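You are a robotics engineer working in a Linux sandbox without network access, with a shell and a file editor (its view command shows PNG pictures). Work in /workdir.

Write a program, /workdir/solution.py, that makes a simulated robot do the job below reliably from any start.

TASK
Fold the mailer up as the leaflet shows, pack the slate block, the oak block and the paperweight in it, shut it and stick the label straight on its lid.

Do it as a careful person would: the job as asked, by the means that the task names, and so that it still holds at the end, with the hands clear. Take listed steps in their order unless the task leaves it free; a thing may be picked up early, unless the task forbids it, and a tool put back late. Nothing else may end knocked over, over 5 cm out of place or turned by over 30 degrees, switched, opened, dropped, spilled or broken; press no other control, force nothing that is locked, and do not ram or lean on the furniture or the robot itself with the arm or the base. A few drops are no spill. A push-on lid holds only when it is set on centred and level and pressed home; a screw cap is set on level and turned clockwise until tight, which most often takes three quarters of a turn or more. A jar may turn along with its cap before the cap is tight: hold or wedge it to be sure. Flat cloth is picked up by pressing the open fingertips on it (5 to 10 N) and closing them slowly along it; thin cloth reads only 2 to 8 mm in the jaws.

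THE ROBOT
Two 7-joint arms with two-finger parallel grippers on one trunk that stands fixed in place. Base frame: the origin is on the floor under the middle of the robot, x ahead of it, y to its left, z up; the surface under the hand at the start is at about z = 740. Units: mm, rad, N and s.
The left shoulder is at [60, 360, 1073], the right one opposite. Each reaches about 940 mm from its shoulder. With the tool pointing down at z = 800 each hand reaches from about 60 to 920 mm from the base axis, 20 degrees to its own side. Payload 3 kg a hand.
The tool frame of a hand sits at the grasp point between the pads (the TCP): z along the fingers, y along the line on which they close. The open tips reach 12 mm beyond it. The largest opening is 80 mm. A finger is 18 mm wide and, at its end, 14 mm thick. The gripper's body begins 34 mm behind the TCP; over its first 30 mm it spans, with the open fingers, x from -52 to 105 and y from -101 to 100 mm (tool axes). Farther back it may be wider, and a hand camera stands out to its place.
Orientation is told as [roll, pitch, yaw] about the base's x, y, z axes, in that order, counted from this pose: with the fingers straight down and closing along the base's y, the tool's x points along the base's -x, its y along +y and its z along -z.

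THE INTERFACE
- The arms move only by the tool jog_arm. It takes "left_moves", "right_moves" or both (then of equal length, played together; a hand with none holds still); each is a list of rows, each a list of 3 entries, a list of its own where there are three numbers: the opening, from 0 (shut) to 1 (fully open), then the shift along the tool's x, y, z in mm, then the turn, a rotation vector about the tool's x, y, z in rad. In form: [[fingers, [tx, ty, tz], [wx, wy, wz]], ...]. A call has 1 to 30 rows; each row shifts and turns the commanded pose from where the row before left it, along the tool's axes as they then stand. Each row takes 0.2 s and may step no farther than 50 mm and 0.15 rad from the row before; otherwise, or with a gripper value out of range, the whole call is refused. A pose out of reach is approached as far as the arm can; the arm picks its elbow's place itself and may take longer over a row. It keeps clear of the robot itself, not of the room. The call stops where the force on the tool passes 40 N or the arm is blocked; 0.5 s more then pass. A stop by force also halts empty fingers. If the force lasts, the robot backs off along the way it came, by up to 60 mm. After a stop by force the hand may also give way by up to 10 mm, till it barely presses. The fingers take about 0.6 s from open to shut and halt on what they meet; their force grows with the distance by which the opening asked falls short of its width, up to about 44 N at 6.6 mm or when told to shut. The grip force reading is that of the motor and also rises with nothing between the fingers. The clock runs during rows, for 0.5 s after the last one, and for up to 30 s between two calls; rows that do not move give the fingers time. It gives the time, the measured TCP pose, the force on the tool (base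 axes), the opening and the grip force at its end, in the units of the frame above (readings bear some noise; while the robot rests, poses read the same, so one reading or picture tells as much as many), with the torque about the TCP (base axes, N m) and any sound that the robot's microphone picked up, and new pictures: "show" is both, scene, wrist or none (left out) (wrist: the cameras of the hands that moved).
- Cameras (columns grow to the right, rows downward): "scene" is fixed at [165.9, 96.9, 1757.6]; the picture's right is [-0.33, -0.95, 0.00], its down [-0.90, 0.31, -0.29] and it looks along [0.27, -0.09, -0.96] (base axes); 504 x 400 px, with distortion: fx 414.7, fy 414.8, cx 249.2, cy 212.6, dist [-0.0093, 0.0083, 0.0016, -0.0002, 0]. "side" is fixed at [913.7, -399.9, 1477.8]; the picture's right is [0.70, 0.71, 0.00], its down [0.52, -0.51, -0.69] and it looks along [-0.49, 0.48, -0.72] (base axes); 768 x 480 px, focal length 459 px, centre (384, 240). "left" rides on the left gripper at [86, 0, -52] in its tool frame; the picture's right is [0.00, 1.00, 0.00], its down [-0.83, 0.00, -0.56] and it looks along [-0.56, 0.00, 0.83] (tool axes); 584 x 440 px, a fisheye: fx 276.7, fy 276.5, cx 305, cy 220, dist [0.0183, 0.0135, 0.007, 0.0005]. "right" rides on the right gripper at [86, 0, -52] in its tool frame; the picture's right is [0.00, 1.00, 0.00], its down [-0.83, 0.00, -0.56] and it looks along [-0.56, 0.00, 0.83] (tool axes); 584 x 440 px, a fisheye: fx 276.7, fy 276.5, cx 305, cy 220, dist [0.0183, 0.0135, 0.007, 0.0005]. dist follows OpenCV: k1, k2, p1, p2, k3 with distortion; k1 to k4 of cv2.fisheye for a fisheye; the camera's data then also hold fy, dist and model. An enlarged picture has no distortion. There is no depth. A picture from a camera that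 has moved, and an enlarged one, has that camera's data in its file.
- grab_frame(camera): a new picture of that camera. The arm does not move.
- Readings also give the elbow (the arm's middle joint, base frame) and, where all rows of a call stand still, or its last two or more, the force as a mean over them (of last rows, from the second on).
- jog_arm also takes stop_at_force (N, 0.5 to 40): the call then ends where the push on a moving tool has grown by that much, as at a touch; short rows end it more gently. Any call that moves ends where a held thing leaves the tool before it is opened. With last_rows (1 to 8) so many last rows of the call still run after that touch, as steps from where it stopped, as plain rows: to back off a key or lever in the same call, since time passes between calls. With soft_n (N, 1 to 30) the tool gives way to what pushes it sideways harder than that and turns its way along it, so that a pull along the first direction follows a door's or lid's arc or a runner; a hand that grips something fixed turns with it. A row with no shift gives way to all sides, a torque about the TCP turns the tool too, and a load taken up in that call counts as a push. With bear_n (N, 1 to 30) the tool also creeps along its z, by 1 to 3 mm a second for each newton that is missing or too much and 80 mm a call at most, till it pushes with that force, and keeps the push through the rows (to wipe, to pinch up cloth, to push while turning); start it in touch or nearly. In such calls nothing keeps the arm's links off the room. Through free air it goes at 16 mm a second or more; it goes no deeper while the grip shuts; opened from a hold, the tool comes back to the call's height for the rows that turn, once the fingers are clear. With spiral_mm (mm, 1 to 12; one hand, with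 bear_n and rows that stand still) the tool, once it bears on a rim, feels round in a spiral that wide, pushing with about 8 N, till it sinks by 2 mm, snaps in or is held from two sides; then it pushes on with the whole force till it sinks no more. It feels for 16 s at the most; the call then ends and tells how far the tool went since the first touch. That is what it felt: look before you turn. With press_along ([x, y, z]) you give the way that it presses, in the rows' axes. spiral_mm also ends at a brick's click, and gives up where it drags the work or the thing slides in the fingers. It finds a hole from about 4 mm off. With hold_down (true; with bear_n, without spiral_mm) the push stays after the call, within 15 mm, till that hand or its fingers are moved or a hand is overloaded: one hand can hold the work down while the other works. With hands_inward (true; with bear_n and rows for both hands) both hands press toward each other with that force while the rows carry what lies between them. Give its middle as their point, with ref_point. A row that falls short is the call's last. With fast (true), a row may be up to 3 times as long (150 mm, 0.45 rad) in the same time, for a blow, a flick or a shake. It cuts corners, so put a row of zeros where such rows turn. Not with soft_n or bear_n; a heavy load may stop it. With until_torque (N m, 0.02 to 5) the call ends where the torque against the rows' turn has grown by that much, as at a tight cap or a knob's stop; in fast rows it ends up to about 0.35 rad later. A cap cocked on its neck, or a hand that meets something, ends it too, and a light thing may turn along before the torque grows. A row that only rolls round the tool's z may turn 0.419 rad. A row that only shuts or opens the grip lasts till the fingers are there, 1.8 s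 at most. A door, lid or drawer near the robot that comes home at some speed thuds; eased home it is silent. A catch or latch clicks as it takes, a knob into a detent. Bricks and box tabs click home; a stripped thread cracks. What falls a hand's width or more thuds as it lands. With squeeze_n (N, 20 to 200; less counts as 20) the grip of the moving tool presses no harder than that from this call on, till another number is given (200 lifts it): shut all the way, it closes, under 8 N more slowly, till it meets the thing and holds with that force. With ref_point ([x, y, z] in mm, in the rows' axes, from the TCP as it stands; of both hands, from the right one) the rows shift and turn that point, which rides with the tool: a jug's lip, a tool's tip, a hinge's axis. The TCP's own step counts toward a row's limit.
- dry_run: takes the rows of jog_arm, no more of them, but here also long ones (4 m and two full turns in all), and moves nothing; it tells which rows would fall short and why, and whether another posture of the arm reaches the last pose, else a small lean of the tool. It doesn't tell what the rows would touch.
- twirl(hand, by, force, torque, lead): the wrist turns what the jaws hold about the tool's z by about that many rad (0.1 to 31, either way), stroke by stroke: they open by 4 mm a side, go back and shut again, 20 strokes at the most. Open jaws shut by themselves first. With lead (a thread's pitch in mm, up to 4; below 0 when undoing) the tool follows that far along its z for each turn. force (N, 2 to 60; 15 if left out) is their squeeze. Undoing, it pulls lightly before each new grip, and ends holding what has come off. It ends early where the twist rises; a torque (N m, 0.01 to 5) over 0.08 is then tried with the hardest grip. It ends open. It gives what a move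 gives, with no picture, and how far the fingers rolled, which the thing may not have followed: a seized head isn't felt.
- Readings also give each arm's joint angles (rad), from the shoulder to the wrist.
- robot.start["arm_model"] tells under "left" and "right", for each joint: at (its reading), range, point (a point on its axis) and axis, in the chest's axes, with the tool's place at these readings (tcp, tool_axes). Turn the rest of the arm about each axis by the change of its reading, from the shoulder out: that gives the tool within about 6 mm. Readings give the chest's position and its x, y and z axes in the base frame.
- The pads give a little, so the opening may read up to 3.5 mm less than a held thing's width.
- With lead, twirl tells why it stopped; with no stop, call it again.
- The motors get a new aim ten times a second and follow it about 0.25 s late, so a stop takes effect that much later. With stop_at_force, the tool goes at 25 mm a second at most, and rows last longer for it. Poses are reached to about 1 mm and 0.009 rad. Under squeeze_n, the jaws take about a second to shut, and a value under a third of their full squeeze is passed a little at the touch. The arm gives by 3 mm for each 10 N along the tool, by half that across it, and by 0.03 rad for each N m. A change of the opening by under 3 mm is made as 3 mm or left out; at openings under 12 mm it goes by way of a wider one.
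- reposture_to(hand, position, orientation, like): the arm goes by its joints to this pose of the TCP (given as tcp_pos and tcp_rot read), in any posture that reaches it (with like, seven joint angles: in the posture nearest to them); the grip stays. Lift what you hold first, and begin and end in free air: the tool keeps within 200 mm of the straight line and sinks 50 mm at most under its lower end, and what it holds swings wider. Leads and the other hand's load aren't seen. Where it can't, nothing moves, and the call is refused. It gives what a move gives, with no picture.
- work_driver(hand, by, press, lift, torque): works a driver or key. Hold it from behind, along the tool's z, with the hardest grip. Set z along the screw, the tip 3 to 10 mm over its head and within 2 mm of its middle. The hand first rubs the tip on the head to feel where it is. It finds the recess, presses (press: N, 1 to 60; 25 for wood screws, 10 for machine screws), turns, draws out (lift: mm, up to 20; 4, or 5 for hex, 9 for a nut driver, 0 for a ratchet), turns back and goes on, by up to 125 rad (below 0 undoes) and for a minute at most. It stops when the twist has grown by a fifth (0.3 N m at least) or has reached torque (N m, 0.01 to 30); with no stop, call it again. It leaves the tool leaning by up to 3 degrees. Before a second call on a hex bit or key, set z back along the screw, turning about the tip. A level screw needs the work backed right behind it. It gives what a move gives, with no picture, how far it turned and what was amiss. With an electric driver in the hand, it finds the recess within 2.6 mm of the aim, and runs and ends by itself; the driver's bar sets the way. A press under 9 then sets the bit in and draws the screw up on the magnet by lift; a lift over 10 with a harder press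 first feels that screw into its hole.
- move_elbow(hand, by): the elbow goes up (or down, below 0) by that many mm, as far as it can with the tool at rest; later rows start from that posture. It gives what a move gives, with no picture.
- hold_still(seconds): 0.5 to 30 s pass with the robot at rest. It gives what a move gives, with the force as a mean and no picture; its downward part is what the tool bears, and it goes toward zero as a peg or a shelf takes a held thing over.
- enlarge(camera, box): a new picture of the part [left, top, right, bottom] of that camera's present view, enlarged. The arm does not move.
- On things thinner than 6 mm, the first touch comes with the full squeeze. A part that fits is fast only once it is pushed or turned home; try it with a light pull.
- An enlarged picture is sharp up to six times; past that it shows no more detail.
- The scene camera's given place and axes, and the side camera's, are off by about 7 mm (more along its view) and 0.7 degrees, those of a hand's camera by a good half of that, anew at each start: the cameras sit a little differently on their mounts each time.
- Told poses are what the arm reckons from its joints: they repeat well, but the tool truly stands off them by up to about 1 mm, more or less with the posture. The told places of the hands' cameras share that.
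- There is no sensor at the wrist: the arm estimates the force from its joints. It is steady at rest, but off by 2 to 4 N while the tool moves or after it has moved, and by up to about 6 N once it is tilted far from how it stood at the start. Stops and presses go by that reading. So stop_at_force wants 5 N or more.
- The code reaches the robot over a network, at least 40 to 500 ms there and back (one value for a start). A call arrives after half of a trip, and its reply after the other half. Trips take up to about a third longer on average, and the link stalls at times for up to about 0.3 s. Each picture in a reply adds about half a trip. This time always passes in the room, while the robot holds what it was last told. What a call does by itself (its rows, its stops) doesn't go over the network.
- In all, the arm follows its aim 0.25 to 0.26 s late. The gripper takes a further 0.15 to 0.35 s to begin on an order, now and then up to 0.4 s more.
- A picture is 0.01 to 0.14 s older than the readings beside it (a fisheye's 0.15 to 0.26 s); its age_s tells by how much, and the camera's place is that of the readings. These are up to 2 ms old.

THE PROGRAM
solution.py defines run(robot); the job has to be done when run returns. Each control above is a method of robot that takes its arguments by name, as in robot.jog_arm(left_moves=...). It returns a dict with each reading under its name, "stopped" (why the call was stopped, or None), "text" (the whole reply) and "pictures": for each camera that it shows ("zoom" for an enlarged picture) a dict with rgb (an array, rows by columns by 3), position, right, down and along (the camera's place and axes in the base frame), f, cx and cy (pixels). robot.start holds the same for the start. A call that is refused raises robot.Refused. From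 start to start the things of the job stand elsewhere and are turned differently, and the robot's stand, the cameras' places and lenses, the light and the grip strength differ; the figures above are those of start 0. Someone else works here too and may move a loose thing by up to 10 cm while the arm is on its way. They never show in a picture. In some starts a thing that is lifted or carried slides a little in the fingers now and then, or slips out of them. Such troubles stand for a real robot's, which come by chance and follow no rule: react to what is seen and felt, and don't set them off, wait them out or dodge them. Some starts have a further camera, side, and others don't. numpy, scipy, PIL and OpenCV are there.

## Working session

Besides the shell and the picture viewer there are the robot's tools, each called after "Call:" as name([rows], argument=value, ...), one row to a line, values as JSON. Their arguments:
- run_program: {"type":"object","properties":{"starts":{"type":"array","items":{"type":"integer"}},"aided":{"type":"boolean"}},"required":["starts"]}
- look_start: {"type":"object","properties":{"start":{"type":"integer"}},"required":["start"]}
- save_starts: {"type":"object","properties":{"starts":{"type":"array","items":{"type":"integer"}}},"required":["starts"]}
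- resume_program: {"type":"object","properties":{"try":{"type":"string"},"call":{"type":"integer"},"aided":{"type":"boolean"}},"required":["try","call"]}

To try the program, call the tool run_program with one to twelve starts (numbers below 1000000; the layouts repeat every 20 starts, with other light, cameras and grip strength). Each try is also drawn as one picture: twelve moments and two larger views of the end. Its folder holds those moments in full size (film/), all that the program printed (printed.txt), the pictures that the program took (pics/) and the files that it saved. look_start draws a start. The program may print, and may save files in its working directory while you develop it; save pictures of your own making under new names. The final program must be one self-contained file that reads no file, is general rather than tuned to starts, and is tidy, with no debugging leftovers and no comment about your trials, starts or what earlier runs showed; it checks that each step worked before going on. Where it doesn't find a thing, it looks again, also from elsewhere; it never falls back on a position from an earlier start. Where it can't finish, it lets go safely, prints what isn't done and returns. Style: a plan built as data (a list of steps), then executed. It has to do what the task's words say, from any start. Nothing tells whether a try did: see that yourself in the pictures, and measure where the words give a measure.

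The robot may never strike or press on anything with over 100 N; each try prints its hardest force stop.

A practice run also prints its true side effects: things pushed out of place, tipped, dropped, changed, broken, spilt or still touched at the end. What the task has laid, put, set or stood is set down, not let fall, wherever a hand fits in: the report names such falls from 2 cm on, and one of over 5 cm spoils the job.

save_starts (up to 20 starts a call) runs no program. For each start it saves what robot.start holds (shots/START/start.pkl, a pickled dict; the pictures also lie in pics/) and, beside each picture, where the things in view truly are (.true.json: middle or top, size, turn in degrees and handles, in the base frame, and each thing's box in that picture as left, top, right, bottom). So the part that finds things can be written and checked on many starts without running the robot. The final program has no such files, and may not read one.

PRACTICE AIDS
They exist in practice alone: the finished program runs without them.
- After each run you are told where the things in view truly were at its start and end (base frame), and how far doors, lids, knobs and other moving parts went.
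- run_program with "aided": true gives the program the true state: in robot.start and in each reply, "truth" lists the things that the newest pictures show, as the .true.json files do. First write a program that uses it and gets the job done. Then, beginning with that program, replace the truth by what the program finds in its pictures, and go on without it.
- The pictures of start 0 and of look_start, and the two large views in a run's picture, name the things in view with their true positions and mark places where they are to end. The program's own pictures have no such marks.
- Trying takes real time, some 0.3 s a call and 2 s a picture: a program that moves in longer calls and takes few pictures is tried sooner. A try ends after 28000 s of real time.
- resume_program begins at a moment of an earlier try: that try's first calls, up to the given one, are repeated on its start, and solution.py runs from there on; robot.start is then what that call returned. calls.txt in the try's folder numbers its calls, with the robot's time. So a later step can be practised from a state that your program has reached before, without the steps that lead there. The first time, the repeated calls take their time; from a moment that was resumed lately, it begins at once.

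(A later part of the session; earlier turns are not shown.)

```bash
cd /workdir && cat src/40_folds.py
```

```text
# ================================================================ plans for folding
# Each is written for the working hand at the mailer's +x end; the other end is its mirror image.

LOW, HIGH = 150., 300.          # heights for crossing over the flat blank and over the upright lid


def grip(hand, pose, least=.8, most=6.):
    """Shuts the jaws and makes sure that something of the right thickness is in them."""
    def check(job):
        if not least <= job.arms.width(hand) <= most:
            raise Setback(f'the {hand} jaws shut to {job.arms.width(hand):.0f} mm')
    return [move(hand, opened(pose, 0), 10, squeeze_n=200), Call(check)]


def bear_down(hand, pose, force, forward=0.):
    return [Touch(hand, pose), Press(hand, vec(0, -forward, -force))]


def let_up(hand, pose):
    return move(hand, shifted(pose, z=14), 4)


# ---------------------------------------------------------------- the front wall

def floor_hold(x, turn):
    return tip_at(vec(x, 28, BOARD), -Z, attitude(turn - 90, 33, turn + 90), FULL)


def loosen_front(angles, holder, worker, turn, force=14.):
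    """Lifts the front wall's edge off the table by the friction of a pad's corner, till the crease gives."""
    R = attitude(-65)
    corner = R @ vec(np.sign(R[1, 0]) * 8.6, finger_towards(R, -Y) * FULL / 2, 12)

    def edge(wall, overlap, z=.4):
        return on_panel('front', {'front': wall}, 78, FRONT_EDGE + overlap) - corner + z * Z, R, FULL

    def bear_on_edge(job):
        before = job.push(worker)
        job.move({worker: [edge(0, 6)]}, 1.5)
        job.offset[worker] += np.clip((force - (job.push(worker) - before) @ Y) / 1.3, -1, 10) * Y

    hold, on_floor = floor_hold(30, turn), tip_at(vec(40, -25, BOARD), -Z, R, FULL)
    return [Reach(worker, shifted(on_floor, z=7), LOW), Touch(worker, on_floor),
            move(worker, [shifted(on_floor, z=30), edge(0, -10, 30), edge(0, -10, 3)], 25),
            Reach(holder, shifted(hold, z=7), LOW), *bear_down(holder, hold, 24, 5),
            move(worker, [edge(0, -8), edge(0, -3)], 3), Call(bear_on_edge), move(worker, edge(0, 6), 1.5),
            move(worker, [edge(wall, 6) for wall in (8, 12, 20, 24, 28, 32, 36, 40)], 3),
            move(worker, [edge(30, 4), edge(20, 2), edge(14, -3), edge(14, -20), edge(14, -20, 30)], 4),
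            let_up(holder, hold)]


def raise_front(angles, holder, worker, turn, skew):
    """Gets a fingertip under the loosened wall and folds it far enough over that it springs back upright."""
    def behind(wall, overlap=None):
        R = attitude(skew * np.interp(wall, [90, 141], [25, 12]) - 90, 8, -90)
        frame = panel_frame('front', {'front': wall})[0]
        edge = on_panel('front', {'front': wall}, 80 if skew > 0 else np.interp(wall, [40, 100], [35, 72]), FRONT_EDGE)
        overlap = np.interp(wall, [30, 70, 90], [6, 4, 1.5]) if overlap is None else overlap
        depth, push, finger = np.interp(wall, [8, 14, 40, 80], [5, 8, 8, 12]), frame[:, 2], finger_towards(R, -X)
        if R[:, 2] @ push >= 0:
            return tip_at(edge + depth * frame[:, 1] + overlap * push, push, R, FULL, finger)
        across = unit(np.cross(R[:, 2], np.cross(-frame[:, 1], push)))
        return tip_at(edge + depth * R[:, 2] + overlap * across, across, R, FULL, finger)

    hold = floor_hold(-40, turn)
    return [Reach(holder, shifted(hold, z=7), LOW), Reach(worker, shifted(behind(8, -10), z=6), LOW),
            *bear_down(holder, hold, 20), move(worker, [behind(8, -10), behind(8)], 3),
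            move(worker, [behind(wall) for wall in (14, 22, 30)], 4), move(worker, [behind(wall) for wall in (40, 50, 60)], 6),
            move(worker, [behind(wall) for wall in range(70, 131, 10)], 10), move(worker, behind(141), 4), Wait(8),
            move(worker, [behind(wall) for wall in range(125, 64, -15)]
                 + [shifted(behind(65), y=-10), shifted(behind(65), y=-10, z=60)], 14),
            let_up(holder, hold)]


def front_pinch(angles, x=-52, lean=25, depth=18):
    """The jaws astride the front wall, clear of the work at the +x end."""
    return (on_panel('front', angles, x, FRONT_EDGE + depth, BOARD / 2),
            rot(X, 90 - angles['front']) @ attitude(180, lean, 180), 50)


def take_front(hand, pinch, height):
    before = shifted(pinch, y=-15)
    return [Reach(hand, backed(before, 50), height), move(hand, [before, pinch], 15), *grip(hand, pinch)]


def leave_front(hand, pinch):
    before = shifted(pinch, y=-15)
    return [move(hand, pinch, 10), move(hand, [before, backed(before, 55)], 20)]


def tilted(pinch, angle, lift):
    """The pinch that tips the whole mailer up about the foot of its front wall."""
    foot, turn = vec(0, -51.5, BOARD / 2), rot(X, angle)
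    return foot + turn @ (pinch[0] - foot) + lift * Z, turn @ pinch[1], 0


def tip_up(hand, pinch, *tilts):
    return [PutBack(hand, [move(hand, opened(pinch, 0), 10, turn=.07)]),
            move(hand, [tilted(pinch, *tilt) for tilt in tilts], 15, turn=.1)]


def slide(world, side, holder, way):
    """Draws the mailer over the table by its front wall, through these places."""
    pinch = front_pinch(world.angles)
    path = [BASE.local_pose(place.seen_from(side).pose(shifted(opened(pinch, 0), z=2))) for place in way]
    return [Within(world.mailer.seen_from(side)), *take_front(holder, pinch, HIGH if world.angles['back'] > 20 else LOW),
            Within(BASE), move(holder, path, 15, turn=.07),
            Within(way[-1].seen_from(side)), move(holder, opened(pinch, 0), 4), *leave_front(holder, pinch)]


# ---------------------------------------------------------------- the back wall

def raise_back(angles, holder, worker):
    """Tips the blank up to get a finger under the tuck, then swings the back wall over by that long lever."""
    def lever(wall, bend=1., out=0):
        R = attitude(-90, np.interp(wall, [15, 60, 120], [56, 50, 40]), 0)
        chain, finger = {'back': wall, 'lid': 10 * bend, 'tuck': 2 * bend}, finger_towards(R, X)
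        edge = on_panel('tuck', chain, 77.5 + out - np.interp(wall, [60, 110], [0, 6]), np.interp(wall, [30, 70, 120], [245, 258, 250]))
        corners = list(product((-8.7, 8.7), (0, finger * 14), (0, 22)))
        return edge - support(R, corners, panel_normal('tuck', chain)) - R @ vec(0, finger * FULL / 2, -10), R, FULL

    pinch = front_pinch(angles, -30, 0, 20)
    on_floor = tip_at(vec(-45, 0, BOARD), -Z, attitude(-90, 14, 90), 50)
    on_flap = tip_at(vec(-175, 0, BOARD), -Z, attitude(180, 20, 180), 66)
    return [*take_front(holder, pinch, LOW), *tip_up(holder, pinch, (5, 30), (42, 40)),
            Reach(worker, lever(13, 0, 55), 170), move(worker, lever(13, 0), 15),
            move(holder, [tilted(pinch, 25, 25), tilted(pinch, 0, 0)], 15, turn=.1), *leave_front(holder, pinch),
            Reach(holder, shifted(on_floor, z=25), 130), move(holder, shifted(on_floor, z=7), 6), *bear_down(holder, on_floor, 16),
            move(worker, [lever(wall) for wall in (10, 16, 25, 35, 45, 55, 66)], 18),
            move(worker, [lever(50, .6), lever(38, .3), lever(28, .1)], 25), let_up(holder, on_floor),
            Reach(holder, shifted(on_flap, z=7), 130), *bear_down(holder, on_flap, 18),
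            move(worker, [lever(wall, min(1, (wall - 20) / 40)) for wall in range(40, 131, 10)], 18),
            move(worker, lever(139), 8), Wait(8),
            move(worker, [lever(wall, (wall - 75) / 60) for wall in range(130, 70, -10)] + [lever(70, 0), lever(70, 0, 70)], 25),
            let_up(holder, on_flap)]


# ---------------------------------------------------------------- the side walls

def fold_ears(angles, holder, worker):
    """Hooks each ear part of the way in, then folds both over so that they spring back square."""
    def between(x, y, opening, turn=0):
        R = attitude(180 + turn, 54, turn)
        return vec(x, y, 18) - 12 * R[:, 2], R, opening

    def hook(end, ear, radius, opening=0, turn=0):
        R, cos, sin = between(0, 0, 0, turn)[1], np.cos(np.radians(ear)), np.sin(np.radians(ear))
        point = vec(90 + radius * cos + 1.5 * sin, end * (52 - radius * sin + 1.5 * cos), 18)
        return tip_at(point, vec(-sin, -end * cos, 0), R, opening, finger_towards(R, end * Y) if opening else 0)

    def back(ear, radius):
        return hook(1, ear, radius, np.interp(ear, [0, 30, 50, 70], [66, 52, 36, 30]), np.interp(ear, [30, 90], [0, 22]))

    def front(ear, radius):
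        return hook(-1, ear, radius)

    pinch = front_pinch(angles)
    return [*take_front(holder, pinch, HIGH), Reach(worker, shifted(between(163, 27, 72), z=10), HIGH),
            move(worker, between(118, 27, 72), 15),
            move(worker, [back(*at) for at in ((0, 26), (30, 28), (50, 32), (70, 35), (92, 34))], 8),
            move(worker, [back(65, 37), back(40, 38), shifted(back(35, 38), x=40)], 15),
            move(worker, [shifted(front(0, 26), 45, -20), shifted(front(0, 26), y=-20)], 25),
            move(worker, [front(*at) for at in ((0, 26), (30, 28), (50, 30), (70, 32), (90, 30))], 8),
            move(worker, [front(65, 32), front(38, 34), shifted(front(35, 34), x=35)], 15),
            move(worker, between(150, 2, 70), 20),
            *[move(worker, between(x, 0, opening), 8)
              for x, opening in ((118, 70), (112, 50), (100, 30), (85, 20), (72, 20), (72, 40), (69, 56))],
            Wait(8), move(worker, between(72, 0, 20), 10), move(worker, [between(135, 0, 20), shifted(between(175, 0, 20), z=60)], 15),
            *leave_front(holder, pinch)]


def side_angles(outer, rolled):
    rim = min(.55 * rolled, 90)
    return {('outer', 1): outer, ('rim', 1): rim, ('inner', 1): rolled - rim}


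def raise_side(angles, holder, worker):
    """Lifts the mailer to get a pad under the side flap's end, and creases the outer wall upward."""
    def under(outer, bend=1., out=0):
        R, flap = attitude(-90, np.interp(outer, [30, 80], [40, 22]), 0), side_angles(outer, 14 * bend)
        edge = on_panel(('inner', 1), flap, FLAP_EDGE, -20) + out * X
        return (edge - support(R, [(0, 0, 0), (0, 0, 18)], panel_normal(('inner', 1), flap))
                - R @ vec(0, finger_towards(R, X) * FULL / 2, -6), R, FULL)

    pinch = front_pinch(angles)
    return [*take_front(holder, pinch, HIGH), *tip_up(holder, pinch, (20, 40)),
            Reach(worker, under(10, 0, 40), HIGH), move(worker, under(10, 0), 15), move(holder, opened(pinch, 0), 10, turn=.07),
            move(worker, [under(12, .5)] + [under(outer) for outer in (18, 30, 45, 60, 80)], 12),
            move(worker, [under(60, .6), under(40, 0), under(30, 0), under(30, 0, 35), shifted(under(30, 0, 35), z=50)], 20),
            *leave_front(holder, pinch)]


def roll_side(angles, holder, worker):
    """Rolls the inner wall over the ears and presses its tab home. Until one side is locked the back wall
    leans outward, so the holding hand then keeps it upright by the tuck."""
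    def rolling(outer, rolled):
        R, flap = attitude(-90, np.interp(rolled, [0, 90, 135], [20, 12, 0]), 0), side_angles(outer, rolled)
        push, finger = panel_normal(('inner', 1), flap), finger_towards(R, -X)
        if rolled < 20:
            return (on_panel(('inner', 1), flap, FLAP_EDGE, -22) - support(R, [(0, 0, 0), (0, -finger * 5.5, 22)], push)
                    - R @ vec(0, finger * 45.5, -10), R, 52)
        return tip_at(on_panel(('inner', 1), flap, 167.1 + np.interp(rolled, [20, 90, 135], [43, 47, 56]), -22), push, R, 52, finger)

    def astride(opening, z=41):
        return vec(min(95.5 - opening / 2, 90) if opening > 25 or z > 35 else 90, -22, z), attitude(-90), opening

    def pressing(z):
        return vec(92.5, -22, z), attitude(-90), 15

    def squeeze_flat(job):
        """The tab may dig into the floor; it comes free when the jaws ease off."""
        for _ in range(4):
            job.move({worker: [astride(0, 39)] * 4}, 5, {'squeeze_n': 200})
            if job.arms.width(worker) < 11:
                return
            job.move({worker: [astride(job.arms.width(worker) + 5, 41)] * 3}, 5)
        raise Setback('the inner wall would not lie against the outer one')

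    def by_tuck(wall, opening=0, forward=0):
        return on_panel('tuck', {'back': wall}, -45, TUCK_EDGE - 20, BOARD / 2), rot(X, wall - 90 + forward) @ attitude(180), opening

    if angles['outer', -1] < 75:
        pinch, upright = by_tuck(angles['back'], 70, min(14, 90 - angles['back'])), shifted(by_tuck(93), z=-1)
        hold = [Reach(holder, backed(pinch, 40), HIGH), move(holder, pinch, 15), *grip(holder, pinch),
                move(holder, [by_tuck(wall) for wall in np.linspace(angles['back'], 85, 3)[1:]] + [upright], 10)]
        let_go = [move(holder, opened(upright, 40), 10), move(holder, backed(opened(upright, 40), 50), 20)]
    else:
        hold, let_go = take_front(holder, front_pinch(angles), HIGH), leave_front(holder, front_pinch(angles))
    return [*hold, Reach(worker, shifted(rolling(38, 0), x=20), HIGH),
            move(worker, [rolling(*at) for at in ((38, 0), (50, 6), (70, 12), (90, 15), (90, 30), (90, 50))], 10),
            move(worker, [rolling(90, rolled) for rolled in (70, 90, 110, 128)], 8),
            move(worker, [astride(opening) for opening in (52, 52, 42, 42, 32, 32, 22, 22)], 5),
            Call(squeeze_flat), move(worker, astride(0, 31), 2),
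            move(worker, pressing(31), 2), move(worker, pressing(26.5), 1), move(worker, astride(24, 30), 2),
            move(worker, astride(24, 106), 15), *let_go]


# ---------------------------------------------------------------- the lid
# Nothing latches the lid: the spring of its wings and its tuck holds it, so these are creased no further than need be.

def lid_angles(lid, tuck=0, wing=0):
    return {'back': 90, 'lid': lid, 'tuck': tuck, ('wing', 1): wing}


def tuck_pinch(lid, tuck, opening=0, ahead=0):
    """The jaws astride the tuck's edge at the -x end, where turning it is mostly a roll of the wrist."""
    return (on_panel('tuck', lid_angles(lid, tuck), -58, LID_EDGE + 44, BOARD / 2),
            rot(X, lid + tuck + ahead) @ attitude(0, 70, 180), opening)


def take_tuck(hand, angles):
    pinch = tuck_pinch(angles['lid'], angles['tuck'], 60)
    return [Reach(hand, backed(pinch, 55), HIGH), move(hand, pinch, 15), *grip(hand, pinch)]


def leave_tuck(hand, lid, tuck):
    pinch = tuck_pinch(lid, tuck, 60)
    return [move(hand, opened(pinch, 0), 12, turn=.1), move(hand, pinch, 10), move(hand, backed(pinch, 70), 20)]


def crease_tuck(angles, holder, worker):
    """Here the holding hand is at the +x end."""
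    pinch = mirrored(front_pinch(angles))
    return [*take_front(holder, pinch, HIGH), *take_tuck(worker, angles),
            move(worker, [tuck_pinch(lid, tuck, ahead=3) for lid, tuck in ((-3, 12), (-6, 25), (-9, 45), (-11, 65), (-12, 86))], 12, turn=.1),
            Wait(6), *leave_tuck(worker, -2, 52), *leave_front(holder, pinch)]


def crease_lid(angles, worker):
    return [*take_tuck(worker, angles),
            move(worker, [tuck_pinch(lid, tuck) for lid, tuck in ((20, 28), (35, 22), (50, 20), (62, 20))], 12, turn=.1),
            Wait(8), move(worker, tuck_pinch(48, 30), 12, turn=.1), *leave_tuck(worker, 36, 42)]


def on_wing(wing, lid):
    R, bent = rot(X, .7 * lid) @ attitude(-90, 32, 0), lid_angles(lid, wing=wing)
    return tip_at(on_panel(('wing', 1), bent, 127, 177), panel_normal(('wing', 1), bent), R, FULL, finger_towards(R, -X))


def crease_wing(angles, holder, worker):
    lid = 14
    return [*take_tuck(holder, angles), move(holder, tuck_pinch(lid, 22), 12, turn=.1),
            Reach(worker, shifted(on_wing(-15, lid), 30, 0, 60), HIGH), move(worker, on_wing(-15, lid), 20),
            move(worker, [on_wing(wing, lid) for wing in (0, 20, 40, 60, 80, 92)], 8),
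            move(worker, [on_wing(60, lid), on_wing(35, lid), shifted(on_wing(35, lid), 30, 0, 80)], 12),
            *leave_tuck(holder, 28, 42)]


def put_wings_in(angles, holder, worker):
    """Both hands press the wings square and draw the lid down till the side walls have them."""
    def both(poses, speed):
        return Move({worker: poses, holder: [mirrored(pose) for pose in poses]}, speed, {'turn': .06})

    start = shifted(on_wing(25, angles['lid']), 20, 0, 50)
    return [Reach(worker, start, HIGH), Reach(holder, mirrored(start), HIGH), both([on_wing(25, angles['lid'])], 15),
            both([on_wing(*at) for at in ((55, 24), (75, 20), (95, 20), (95, 30), (95, 40), (70, 40))], 6),
            both([shifted(on_wing(70, 40), 25), shifted(on_wing(70, 40), 70, 0, 90)], 15)]


def shut_lid(angles, holder, worker):
    """Rolls the tuck down with one finger and shuts the lid with the other."""
    def on_tuck(lid, tuck, radius, back=0, opening=None):
        R, bent = rot(X, -back) @ attitude(0), lid_angles(lid, tuck)
        point = on_panel('tuck', bent, 22, LID_EDGE + radius)
        if opening is None:
            hinge, corner = on_panel('lid', bent, 0, 118.3), on_panel('lid', bent, 0, LID_EDGE)
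            opening = np.interp(point[2], [hinge[2], corner[2]], [hinge[1], corner[1]]) - point[1]
        return point - R @ vec(0, finger_towards(R, -Y) * opening / 2, 12), R, opening

    def on_lid(lid, spare):
        point = on_panel('lid', lid_angles(lid), 22, LID_EDGE - 48)
        opening = point[1] - on_panel('lid', lid_angles(lid), 0, LID_EDGE, BOARD / 2)[1] + BOARD / 2 + spare
        return point + vec(0, -opening / 2, 12), attitude(0), opening

    start = on_tuck(angles['lid'], min(angles['tuck'] - 8, 60), 46, 15, 78)
    rolling = ((40, 55, 46, 10, 78), (42, 70, 46, 5, 78), (44, 85, 46, 0, 78), (46, 100, 46, 0, 78), (48, 113, 44), (55, 113, 36), (62, 112, 28))
    closing = ((66, 8), (72, 12), (80, 14), (86, 16), (90, 16))
    R = attitude(180, 22, 180)
    rim = vec(-96.5, 7, 69.5) - 12 * R[:, 2], R, 56
    return [Reach(holder, backed(rim, 30), HIGH), move(holder, shifted(rim, z=6), 8), *bear_down(holder, rim, 14),
            Reach(worker, shifted(start, z=30), HIGH), move(worker, start, 10),
            *[move(worker, [on_tuck(*at)] * 2, 5) for at in rolling], *[move(worker, [on_lid(*at)] * 2, 4) for at in closing],
            move(worker, shifted(on_lid(90, 16), z=-6), 2), Wait(10), move(worker, shifted(on_lid(90, 16), z=6), 3),
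            move(worker, shifted(on_lid(90, 16), z=60), 15), move(holder, backed(rim, 14), 4), move(holder, backed(rim, 50), 15)]
```

```bash
cd /workdir && cat src/45_pack.py src/50_plan.py
```

```text
# ================================================================ plans for the blocks and the label

CARRY = 140.        # the height at which a block is carried: the hand then clears the lid's wings
ON_RIMS = 35.5      # the height of the hand when its palm lies on the side walls

# The hand is too wide to let a block go nearer than 28 mm to a side wall, so the second one pushes the first aside.
# name: (how far the fingertips reach down its sides, where along the floor it goes down and then where it is left)
PACKING = {'slate block': (8, [-39]), 'oak block': (6, [18, -12]), 'paperweight': (8, [36])}


def block_grasp(world, name, camera):
    """The jaws astride the block, opened as far as its neighbours allow."""
    place, width, R = world.blocks[name], gripped_width(name, camera), attitude(camera)
    others = [block_box(*other) for other in world.blocks.items() if other[0] != name]
    for opening in np.minimum(width + vec(24, 18, 12, 8), FULL):
        fingers = place.points([R @ (x, y * (opening / 2 + 14), -8) for x in (-9, 0, 9) for y in (-1, 1)])
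        if clearance(as_balls(fingers), others) > 4:
            break
    return vec(0, 0, BLOCKS[name][2] + 12 - PACKING[name][0]), R, opening


def gripped_width(name, camera):
    return BLOCKS[name][camera % 180 == 0]


def at_height(pose, z, opening=None):
    return vec(*pose[0][:2], z), pose[1], pose[2] if opening is None else opening


def set_block_down(hand, grasp, height):
    held = opened(grasp, 0)
    return [move(hand, [at_height(held, height), shifted(held, z=25)], 25), move(hand, shifted(held, z=6), 8), Touch(hand, held),
            move(hand, shifted(held, z=.5), 2), move(hand, shifted(grasp, z=.5), 2), move(hand, shifted(grasp, z=40), 15)]


def take_block(world, name, hand, camera, height):
    place, grasp, width = world.blocks[name], block_grasp(world, name, camera), gripped_width(name, camera)
    return [Aloof(place), Reach(hand, at_height(grasp, CARRY), HIGH), Call(lambda job: job.glance_at_block(hand, name)),
            move(hand, shifted(grasp, z=25), 30), move(hand, grasp, 6), *grip(hand, grasp, width - 4, width + 2),
            PutBack(hand, [Within(place), *set_block_down(hand, grasp, height)]), move(hand, at_height(grasp, height, 0), 20)]


def park_block(world, name, hand, camera, height, spot):
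    return [*take_block(world, name, hand, camera, height), Aloof(spot), *set_block_down(hand, block_grasp(world, name, camera), height)]


def pack_block(world, name, hand, camera, height):
    """Brings a block in from the front and lowers it as far as the hand goes in."""
    def over(x, z, opening=0, y=-6):
        return vec(x, y, z), attitude(-90), opening

    def is_on_rims(job):
        if abs(job.offset[hand][2]) > 3:
            raise Setback(f'the {name} did not go in')

    stops, (x, y, _), parted = PACKING[name][1], world.mailer.local(world.blocks[name].origin), BLOCKS[name][1] + 5
    return [*take_block(world, name, hand, camera, height), Aloof(world.mailer),
            move(hand, [over(x, height, y=min(y, -60)), over(stops[0], height, y=-60)], 25), Within(world.mailer),
            move(hand, [over(stops[0], CARRY, y=-30), over(stops[0], 105)], 25),
            move(hand, over(stops[0], ON_RIMS + 8), 8), Touch(hand, over(stops[0], ON_RIMS)), Call(is_on_rims),
            move(hand, [over(x, ON_RIMS + 1.5) for x in stops], 4), move(hand, over(stops[-1], ON_RIMS + 1.5, parted), 4),
            move(hand, over(stops[-1], 110, parted), 15)]


LABEL_PADS = rot(X, 45) @ attitude(0)


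def peel_label(hand, R):
    """The lower pad bends the label's free end up along its arc, so that the jaws can shut on it clear of the feeder."""
    def pad(y, z, opening):
        lower = LABEL_PADS @ vec(0, finger_towards(LABEL_PADS, -Z) * opening / 2, -3)
        return vec(0, y - LABEL_LENGTH / 2, FEEDER_TOP + z) - lower, R, opening

    return [Reach(hand, pad(-24, 30, 30), 200), move(hand, [pad(-24, -5, 30), pad(0, -5, 30)], 8),
            move(hand, [pad(*at, 30) for at in ((0, 2), (1.5, 9), (6, 18))], 2), *grip(hand, pad(6, 18, 30), 0, 1.5),
            move(hand, pad(40, 85, 0), 4), move(hand, pad(0, 150, 0), 15)]


def lay_label(hand, R, presser, x, bearing):
    """Lowers the label far end first, pins that end and lets the near end go."""
    def held(slope, length, opening=0):
        along = vec(0, -np.cos(np.radians(slope)), np.sin(np.radians(slope)))
        return vec(x, 42, 69.5) + length * along + 3 * LABEL_PADS[:, 2], R, opening

    pin, parted = tip_at(vec(x, 26, 69), -Z, attitude(bearing, 45, bearing), 16), shifted(held(18, 82, 16), 0, 5.6, 5.6)
    return [Reach(hand, shifted(held(49, 85), z=30), 200),
            move(hand, [held(*at) for at in ((49, 85), (44, 85), (35, 84.5), (25, 83), (18, 82))], 4),
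            Reach(presser, backed(pin, 40), 200), move(presser, shifted(pin, z=8), 8), *bear_down(presser, pin, 10),
            move(hand, parted, 4), move(hand, shifted(parted, y=-32), 2), move(hand, backed(shifted(parted, y=-36), 90), 15),
            let_up(presser, pin), move(presser, backed(pin, 120), 25), Within(BASE), Reach(hand, REST[hand], HIGH)]


def press_label(hand, x, bearing):
    dabs = [tip_at(vec(x, y, 68 + .03 * y), -Z, attitude(bearing, 10, bearing), 16) for y in (2, -15, -32, 19, 35)]
    return [step for dab in dabs
            for step in (move(hand, shifted(dab, z=7), 10), *bear_down(hand, dab, 9), move(hand, shifted(dab, z=7), 5))]


def stick_label(world, side, worker, holder, skew, slew):
    """`skew` and `slew` turn the pressing and the carrying hand aside, for the sake of their arms."""
    R, bearing, box = LABEL_PADS @ rot(Y, slew), 90 + skew * side * (1 if holder == 'left' else -1), Within(world.mailer.seen_from(side))
    return [Aloof(world.feeder.seen_from(side)), *peel_label(worker, R),
            box, *lay_label(worker, R, holder, 15 * side, bearing), box, *press_label(holder, 15 * side, bearing)]


REST = {'left': (vec(430, 320, 320), attitude(150), FULL), 'right': (vec(430, -290, 320), attitude(215), FULL)}


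# ================================================================ the job, as a list of tasks

Task = namedtuple('Task', 'name done build ways result')    # build(world, **way) gives its steps
Stage = namedtuple('Stage', 'site tasks')                   # done in one place, best near `site`: x, and y from the bench
Plan = namedtuple('Plan', 'name way margin steps postures reach outcome')


def fold(name, done, build, ways, result):
    def in_place(world, side, **way):
        return [Within(world.mailer.seen_from(side)), *build(mirrored_angles(world.angles, side), **way)]
    return Task(name, done, in_place, ways, lambda world: world.folded(result))


def past(least, *panels):
    return lambda world: all(world.angles[panel] >= least for panel in panels)


def at_end(*ends):
    """The hand on the side of that end works there, and the other one holds."""
    return [dict(side=end, holder=HANDS[end < 0], worker=HANDS[end > 0]) for end in ends]


def any_way(**choices):
    return [dict(side=side, holder=holder, worker=worker, **dict(zip(choices, values)))
            for values in product(*choices.values()) for side in (1, -1) for holder, worker in (HANDS, HANDS[::-1])]


def grasps(*cameras):
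    return [dict(hand=hand, camera=camera, height=height) for height in (CARRY, HIGH) for hand in HANDS[::-1] for camera in cameras]


def side_wall(name, end):
    ears, outer = [('front ear', end), ('back ear', end)], ('outer', end)
    square = dict.fromkeys([*ears, outer, ('rim', end), ('inner', end)], 90)
    return [fold(f'fold the {name} ears in', past(68, *ears), fold_ears, at_end(end), dict.fromkeys(ears, 87)),
            fold(f'raise the {name} side', past(22, outer), raise_side, at_end(end), {outer: 38}),
            fold(f'roll the {name} side in', lambda world: world.locked(end), roll_side, at_end(end), {**square, 'front': 89, 'back': 89})]


def packing(name):
    def without(world):
        return replace(world, blocks={other: place for other, place in world.blocks.items() if other != name})
    return Task(f'pack the {name}', lambda world: name not in world.blocks, partial(pack_block, name=name), grasps(0, 180), without)


WINGS = ('wing', 1), ('wing', -1)

JOB = [
    Stage(None, [
        fold('loosen the front wall', past(7, 'front'), loosen_front, any_way(turn=(0, 25, -25)), {'front': 14}),
        fold('raise the front wall', past(68, 'front'), raise_front, any_way(turn=(0, 25), skew=(1, -1)), {'front': 80})]),
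    Stage((460, 350), [
        fold('raise the back wall', past(55, 'back'), raise_back, at_end(1, -1), {'back': 67})]),
    Stage((475, 425), side_wall('right', 1)),
    Stage((490, 385), side_wall('left', -1)),
    Stage((490, 385), [
        *map(packing, BLOCKS),
        fold('crease the tuck', past(25, 'tuck'), crease_tuck,
             [dict(side=1, holder='right', worker='left'), dict(side=-1, holder='left', worker='right')], {'tuck': 42}),
        fold('crease the lid', past(17, 'lid'), crease_lid,
             [dict(side=1, worker='left'), dict(side=-1, worker='right')], {'lid': 35, 'tuck': 36}),
        fold('crease the left wing', past(20, WINGS[1]), crease_wing, at_end(-1), {WINGS[1]: 34, 'lid': 28}),
        fold('crease the right wing', past(20, WINGS[0]), crease_wing, at_end(1), {WINGS[0]: 34, 'lid': 26}),
        fold('put the wings in', past(75, *WINGS), put_wings_in, at_end(1), {**dict.fromkeys(WINGS, 88), 'lid': 39, 'tuck': 40}),
        fold('shut the lid', past(84, 'lid'), shut_lid, at_end(-1, 1), {'lid': 91, 'tuck': 90}),
        Task('stick the label on', lambda world: world.labelled, stick_label, any_way(slew=(0, 25, -25, 50, -50), skew=(25, 45, 0)),
             lambda world: replace(world, labelled=True))]),
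]


# ================================================================ choosing where and how to do a task

def lookout(hand, target, roll=0):
    """A pose, clear of the work, from which the hand's camera sees the target."""
    position = REST[hand][0]
    away = position[:2] - (target.x, target.y)
    bearing = np.degrees(np.arctan2(away[1], away[0]))
    slant = np.degrees(np.arctan2(np.linalg.norm(away) + 86, position[2] + 30))
    return position, attitude(bearing + roll, max(0, slant - 27), bearing), FULL


def shortfall(plans):
    return sum(max(0, Planner.GOOD - plan.margin) for plan in plans)


class Planner:
    GOOD = 20.      # a margin, in mm, that leaves nothing to be wished

    def __init__(self, arms, linkages):
        self.arms, self.linkages = arms, linkages
        self.accepted = {}          # for each stage, the shortfall at the best site that was found
        self.known = {}             # for each task, the best way last found and its margin
        self.refusals = Counter()   # for each task, how often it has ruled out a site
        self.failures = Counter()   # for each task and way

    def rehearse(self, world, task, way, at_least):
        outcome = task.result(world)
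        steps = task.build(world, **way)
        used = {step.hand for step in steps if isinstance(step, Reach)}
        steps += [Within(BASE), *[Reach(hand, lookout(hand, outcome.mailer), HIGH) for hand in HANDS if hand in used]]
        rehearsal, fixtures, doubt = Rehearsal(steps, self.arms.aim), world.fixtures(), 10 * self.failures[task.name, str(way)]
        (reach, aloof), cloud = rehearsal.hand_balls(), cKDTree(world.mailer.points(mailer_points(world.angles)))
        margin, postures = clearance(reach, fixtures) + 8, None
        if aloof.any():
            margin = min(margin, cloud_clearance(reach[aloof], cloud) + 6)
        if margin - doubt > at_least:
            arm_margin, postures = rehearsal.choose(self.linkages, self.arms.joints(), fixtures, cloud, at_least + doubt)
            margin = min(margin, arm_margin)
        return Plan(task.name, str(way), min(margin, self.GOOD + 5) - doubt, steps, postures, reach, outcome)

    def best_way(self, world, task, at_least=-60.):
        """The first way of doing a task that keeps a good margin, or else the best one; None if none is above `at_least`.
        The way that was best before is tried first, and is kept if what limits it has not changed."""
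        best, (known_way, known_margin) = None, self.known.get(task.name, (None, np.inf))
        for way in sorted(task.ways, key=lambda way: str(way) != known_way):
            plan = self.rehearse(world, task, way, at_least)
            if plan.postures and plan.margin > at_least:
                best, at_least = plan, plan.margin + 1
                self.known[task.name] = plan.way, plan.margin
            if plan.way == known_way and abs(plan.margin - known_margin) < .1 or best and best.margin > self.GOOD + 3:
                break
        return best

    def all_in_turn(self, world, tasks, allowed):
        """Plans for these tasks, or None if their shortfall is more than is allowed. Those that were tight before are tried first."""
        worlds, plans = [world], {}
        for task in tasks:
            worlds.append(task.result(worlds[-1]))
        for task, before in sorted(zip(tasks, worlds), key=lambda pair: -self.refusals[pair[0].name]):
            at_least = max(-60, self.GOOD - allowed + shortfall(plans.values()))
            plan = plans[task.name] = self.best_way(before, task, at_least)
            if not plan:
                self.refusals[task.name] += 1
                return None
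        return [plans[task.name] for task in tasks]

    @staticmethod
    def free_room(world, places):
        """The least room round the mailer in these places, where its floor has to be on the table."""
        points, floor = mailer_points(world.angles), np.c_[rectangle(186, 103), np.zeros(4)]
        outline = np.vstack([place.points(points) for place in places])
        nearest = min(place.points(floor)[:, 0].min() for place in places)
        return min(clearance(as_balls(outline), world.fixtures()), nearest - world.edge, outline[:, 0].min() - 190)

    def sites(self, world, stage):
        x, y = max(stage.site[0], world.edge + 75), world.bench + stage.site[1]
        offsets = sorted(product(range(-120, 121, 30), range(-90, 91, 30), (0, -12, 12)),
                         key=lambda offset: np.linalg.norm(np.multiply(offset, (1, 1.2, 5))))
        sites = [Place(x + dx, y + dy, turn - 90) for dx, dy, turn in offsets]
        return [site for site in sites if self.free_room(world, [site]) > 15][:40]

    def route(self, world, goal):
        """Places through which the mailer can be drawn to the goal."""
        def through(*places):
            legs = zip(places, places[1:])
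            return [a.towards(b, share) for a, b in legs
                    for share in np.linspace(0, 1, 2 + int(max(a.distance(b) / 25, abs(a.turn_to(b)) / 7)))[1:]]

        start = world.mailer
        needed = min(15, self.free_room(world, [start]) - 1)
        ways = [through(start, goal)]
        if self.free_room(world, ways[0]) < needed:
            middle = start.towards(goal, .5)
            ways += [through(start, Place(middle.x + dx, middle.y + dy, start.towards(goal, share).yaw), goal)
                     for dx, dy, share in product(range(-100, 101, 50), range(-100, 101, 50), (0, .5, 1))]
        return max(ways, key=lambda way: min(self.free_room(world, way), needed) - .1 * len(way))

    def choose_site(self, world, stage, tasks):
        """Where the mailer is to stand for these tasks, and their plans there."""
        movable = stage.site and world.angles['lid'] < 15
        site, plans = world.mailer, self.all_in_turn(world, tasks if movable else tasks[:1], 300)
        least = shortfall(plans) + max(0, -self.free_room(world, [site])) if plans else 300
        if not movable or least <= self.accepted.get(id(stage), 0) + 10:
            return site, plans
        least -= 8
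        for tried, other in enumerate(self.sites(world, stage)):
            if least <= .4 * tried:
                break
            there = self.all_in_turn(replace(world, mailer=other), tasks, least)
            if there:
                site, plans, least = other, there, shortfall(there)
        self.accepted[id(stage)] = least
        return site, plans

    @staticmethod
    def room_for(world, places, plans):
        """Balls that cover the room which the mailer and the hands need close above the table."""
        points = mailer_points(world.angles)
        balls = np.vstack([np.empty((0, 4))] + [as_balls(place.points(points)) for place in places]
                          + [plan.reach for plan in plans if len(plan.outcome.blocks) == len(world.blocks)])
        return balls[balls[:, 2] - balls[:, 3] < TABLE + 35]

    def parking(self, world, name, needed, wanted):
        """A plan that takes a block out of the room that is needed next and, if it can, of that wanted later."""
        others = [block_box(*other) for other in world.blocks.items() if other[0] != name]
        grid = level_grid(np.arange(world.edge + 55, world.leaflet.x, 25), np.arange(world.bench + 60, world.bench + TABLE_WIDTH, 25), 10)
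        balls = np.c_[grid.reshape(-1, 3), np.full(grid[..., 0].size, 40)][:, None]
        merits = (4 * np.minimum(gap(balls, needed), 20) + np.clip(gap(balls, wanted), -10, 25)
                  + 3 * np.minimum(clearance(balls, others), 25) + 1.5 * np.minimum(clearance(balls, world.fixtures()), 75)
                  + .3 * np.minimum(np.linalg.norm(balls[:, 0, :3] - world.mailer.origin, axis=1), 330)
                  - .1 * np.linalg.norm(balls[:, 0, :3] - world.blocks[name].origin, axis=1))
        best = None
        for tried, (ball, yaw) in enumerate(product(balls[np.argsort(-merits)[:12], 0], (0, 90))):
            spot = Place(*ball[:2], yaw)
            task = Task(f'move the {name} aside', None, partial(park_block, name=name, spot=spot), grasps(0, 180, 90, 270),
                        lambda before: replace(before, blocks={**before.blocks, name: spot}))
            best = self.best_way(world, task, best.margin + 2 if best else -60) or best
            if best and best.margin >= self.GOOD - 5 - tried:
                break
        return best

    def next_plan(self, world, stage):
        """What to do next for this stage: clear a block away, slide the mailer, or its next task."""
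        tasks = [task for task in stage.tasks if not task.done(world)]
        site, plans = self.choose_site(world, stage, tasks)
        way = [world.mailer]
        if plans and site is not world.mailer:
            way += self.route(world, site)
            ways = [dict(side=side, holder=holder) for side, holder in ((1, 'left'), (-1, 'right'), (1, 'right'), (-1, 'left'))]
            plans.insert(0, self.best_way(world, Task('slide the mailer', None, partial(slide, way=way[1:]), ways,
                                                      lambda before: replace(before, mailer=site))))
        if not plans or not plans[0]:
            return None
        needed = self.room_for(world, way if len(way) > 1 else [], plans if len(way) > 1 or not stage.site else plans[:1])
        for name, place in world.blocks.items():
            if len(needed) and clearance(needed, [block_box(name, place)]) < (8 if len(way) == 1 else 14):
                return self.parking(world, name, needed, np.vstack([needed, self.room_for(world, way[-1:], plans)]))
        return plans[0]
```

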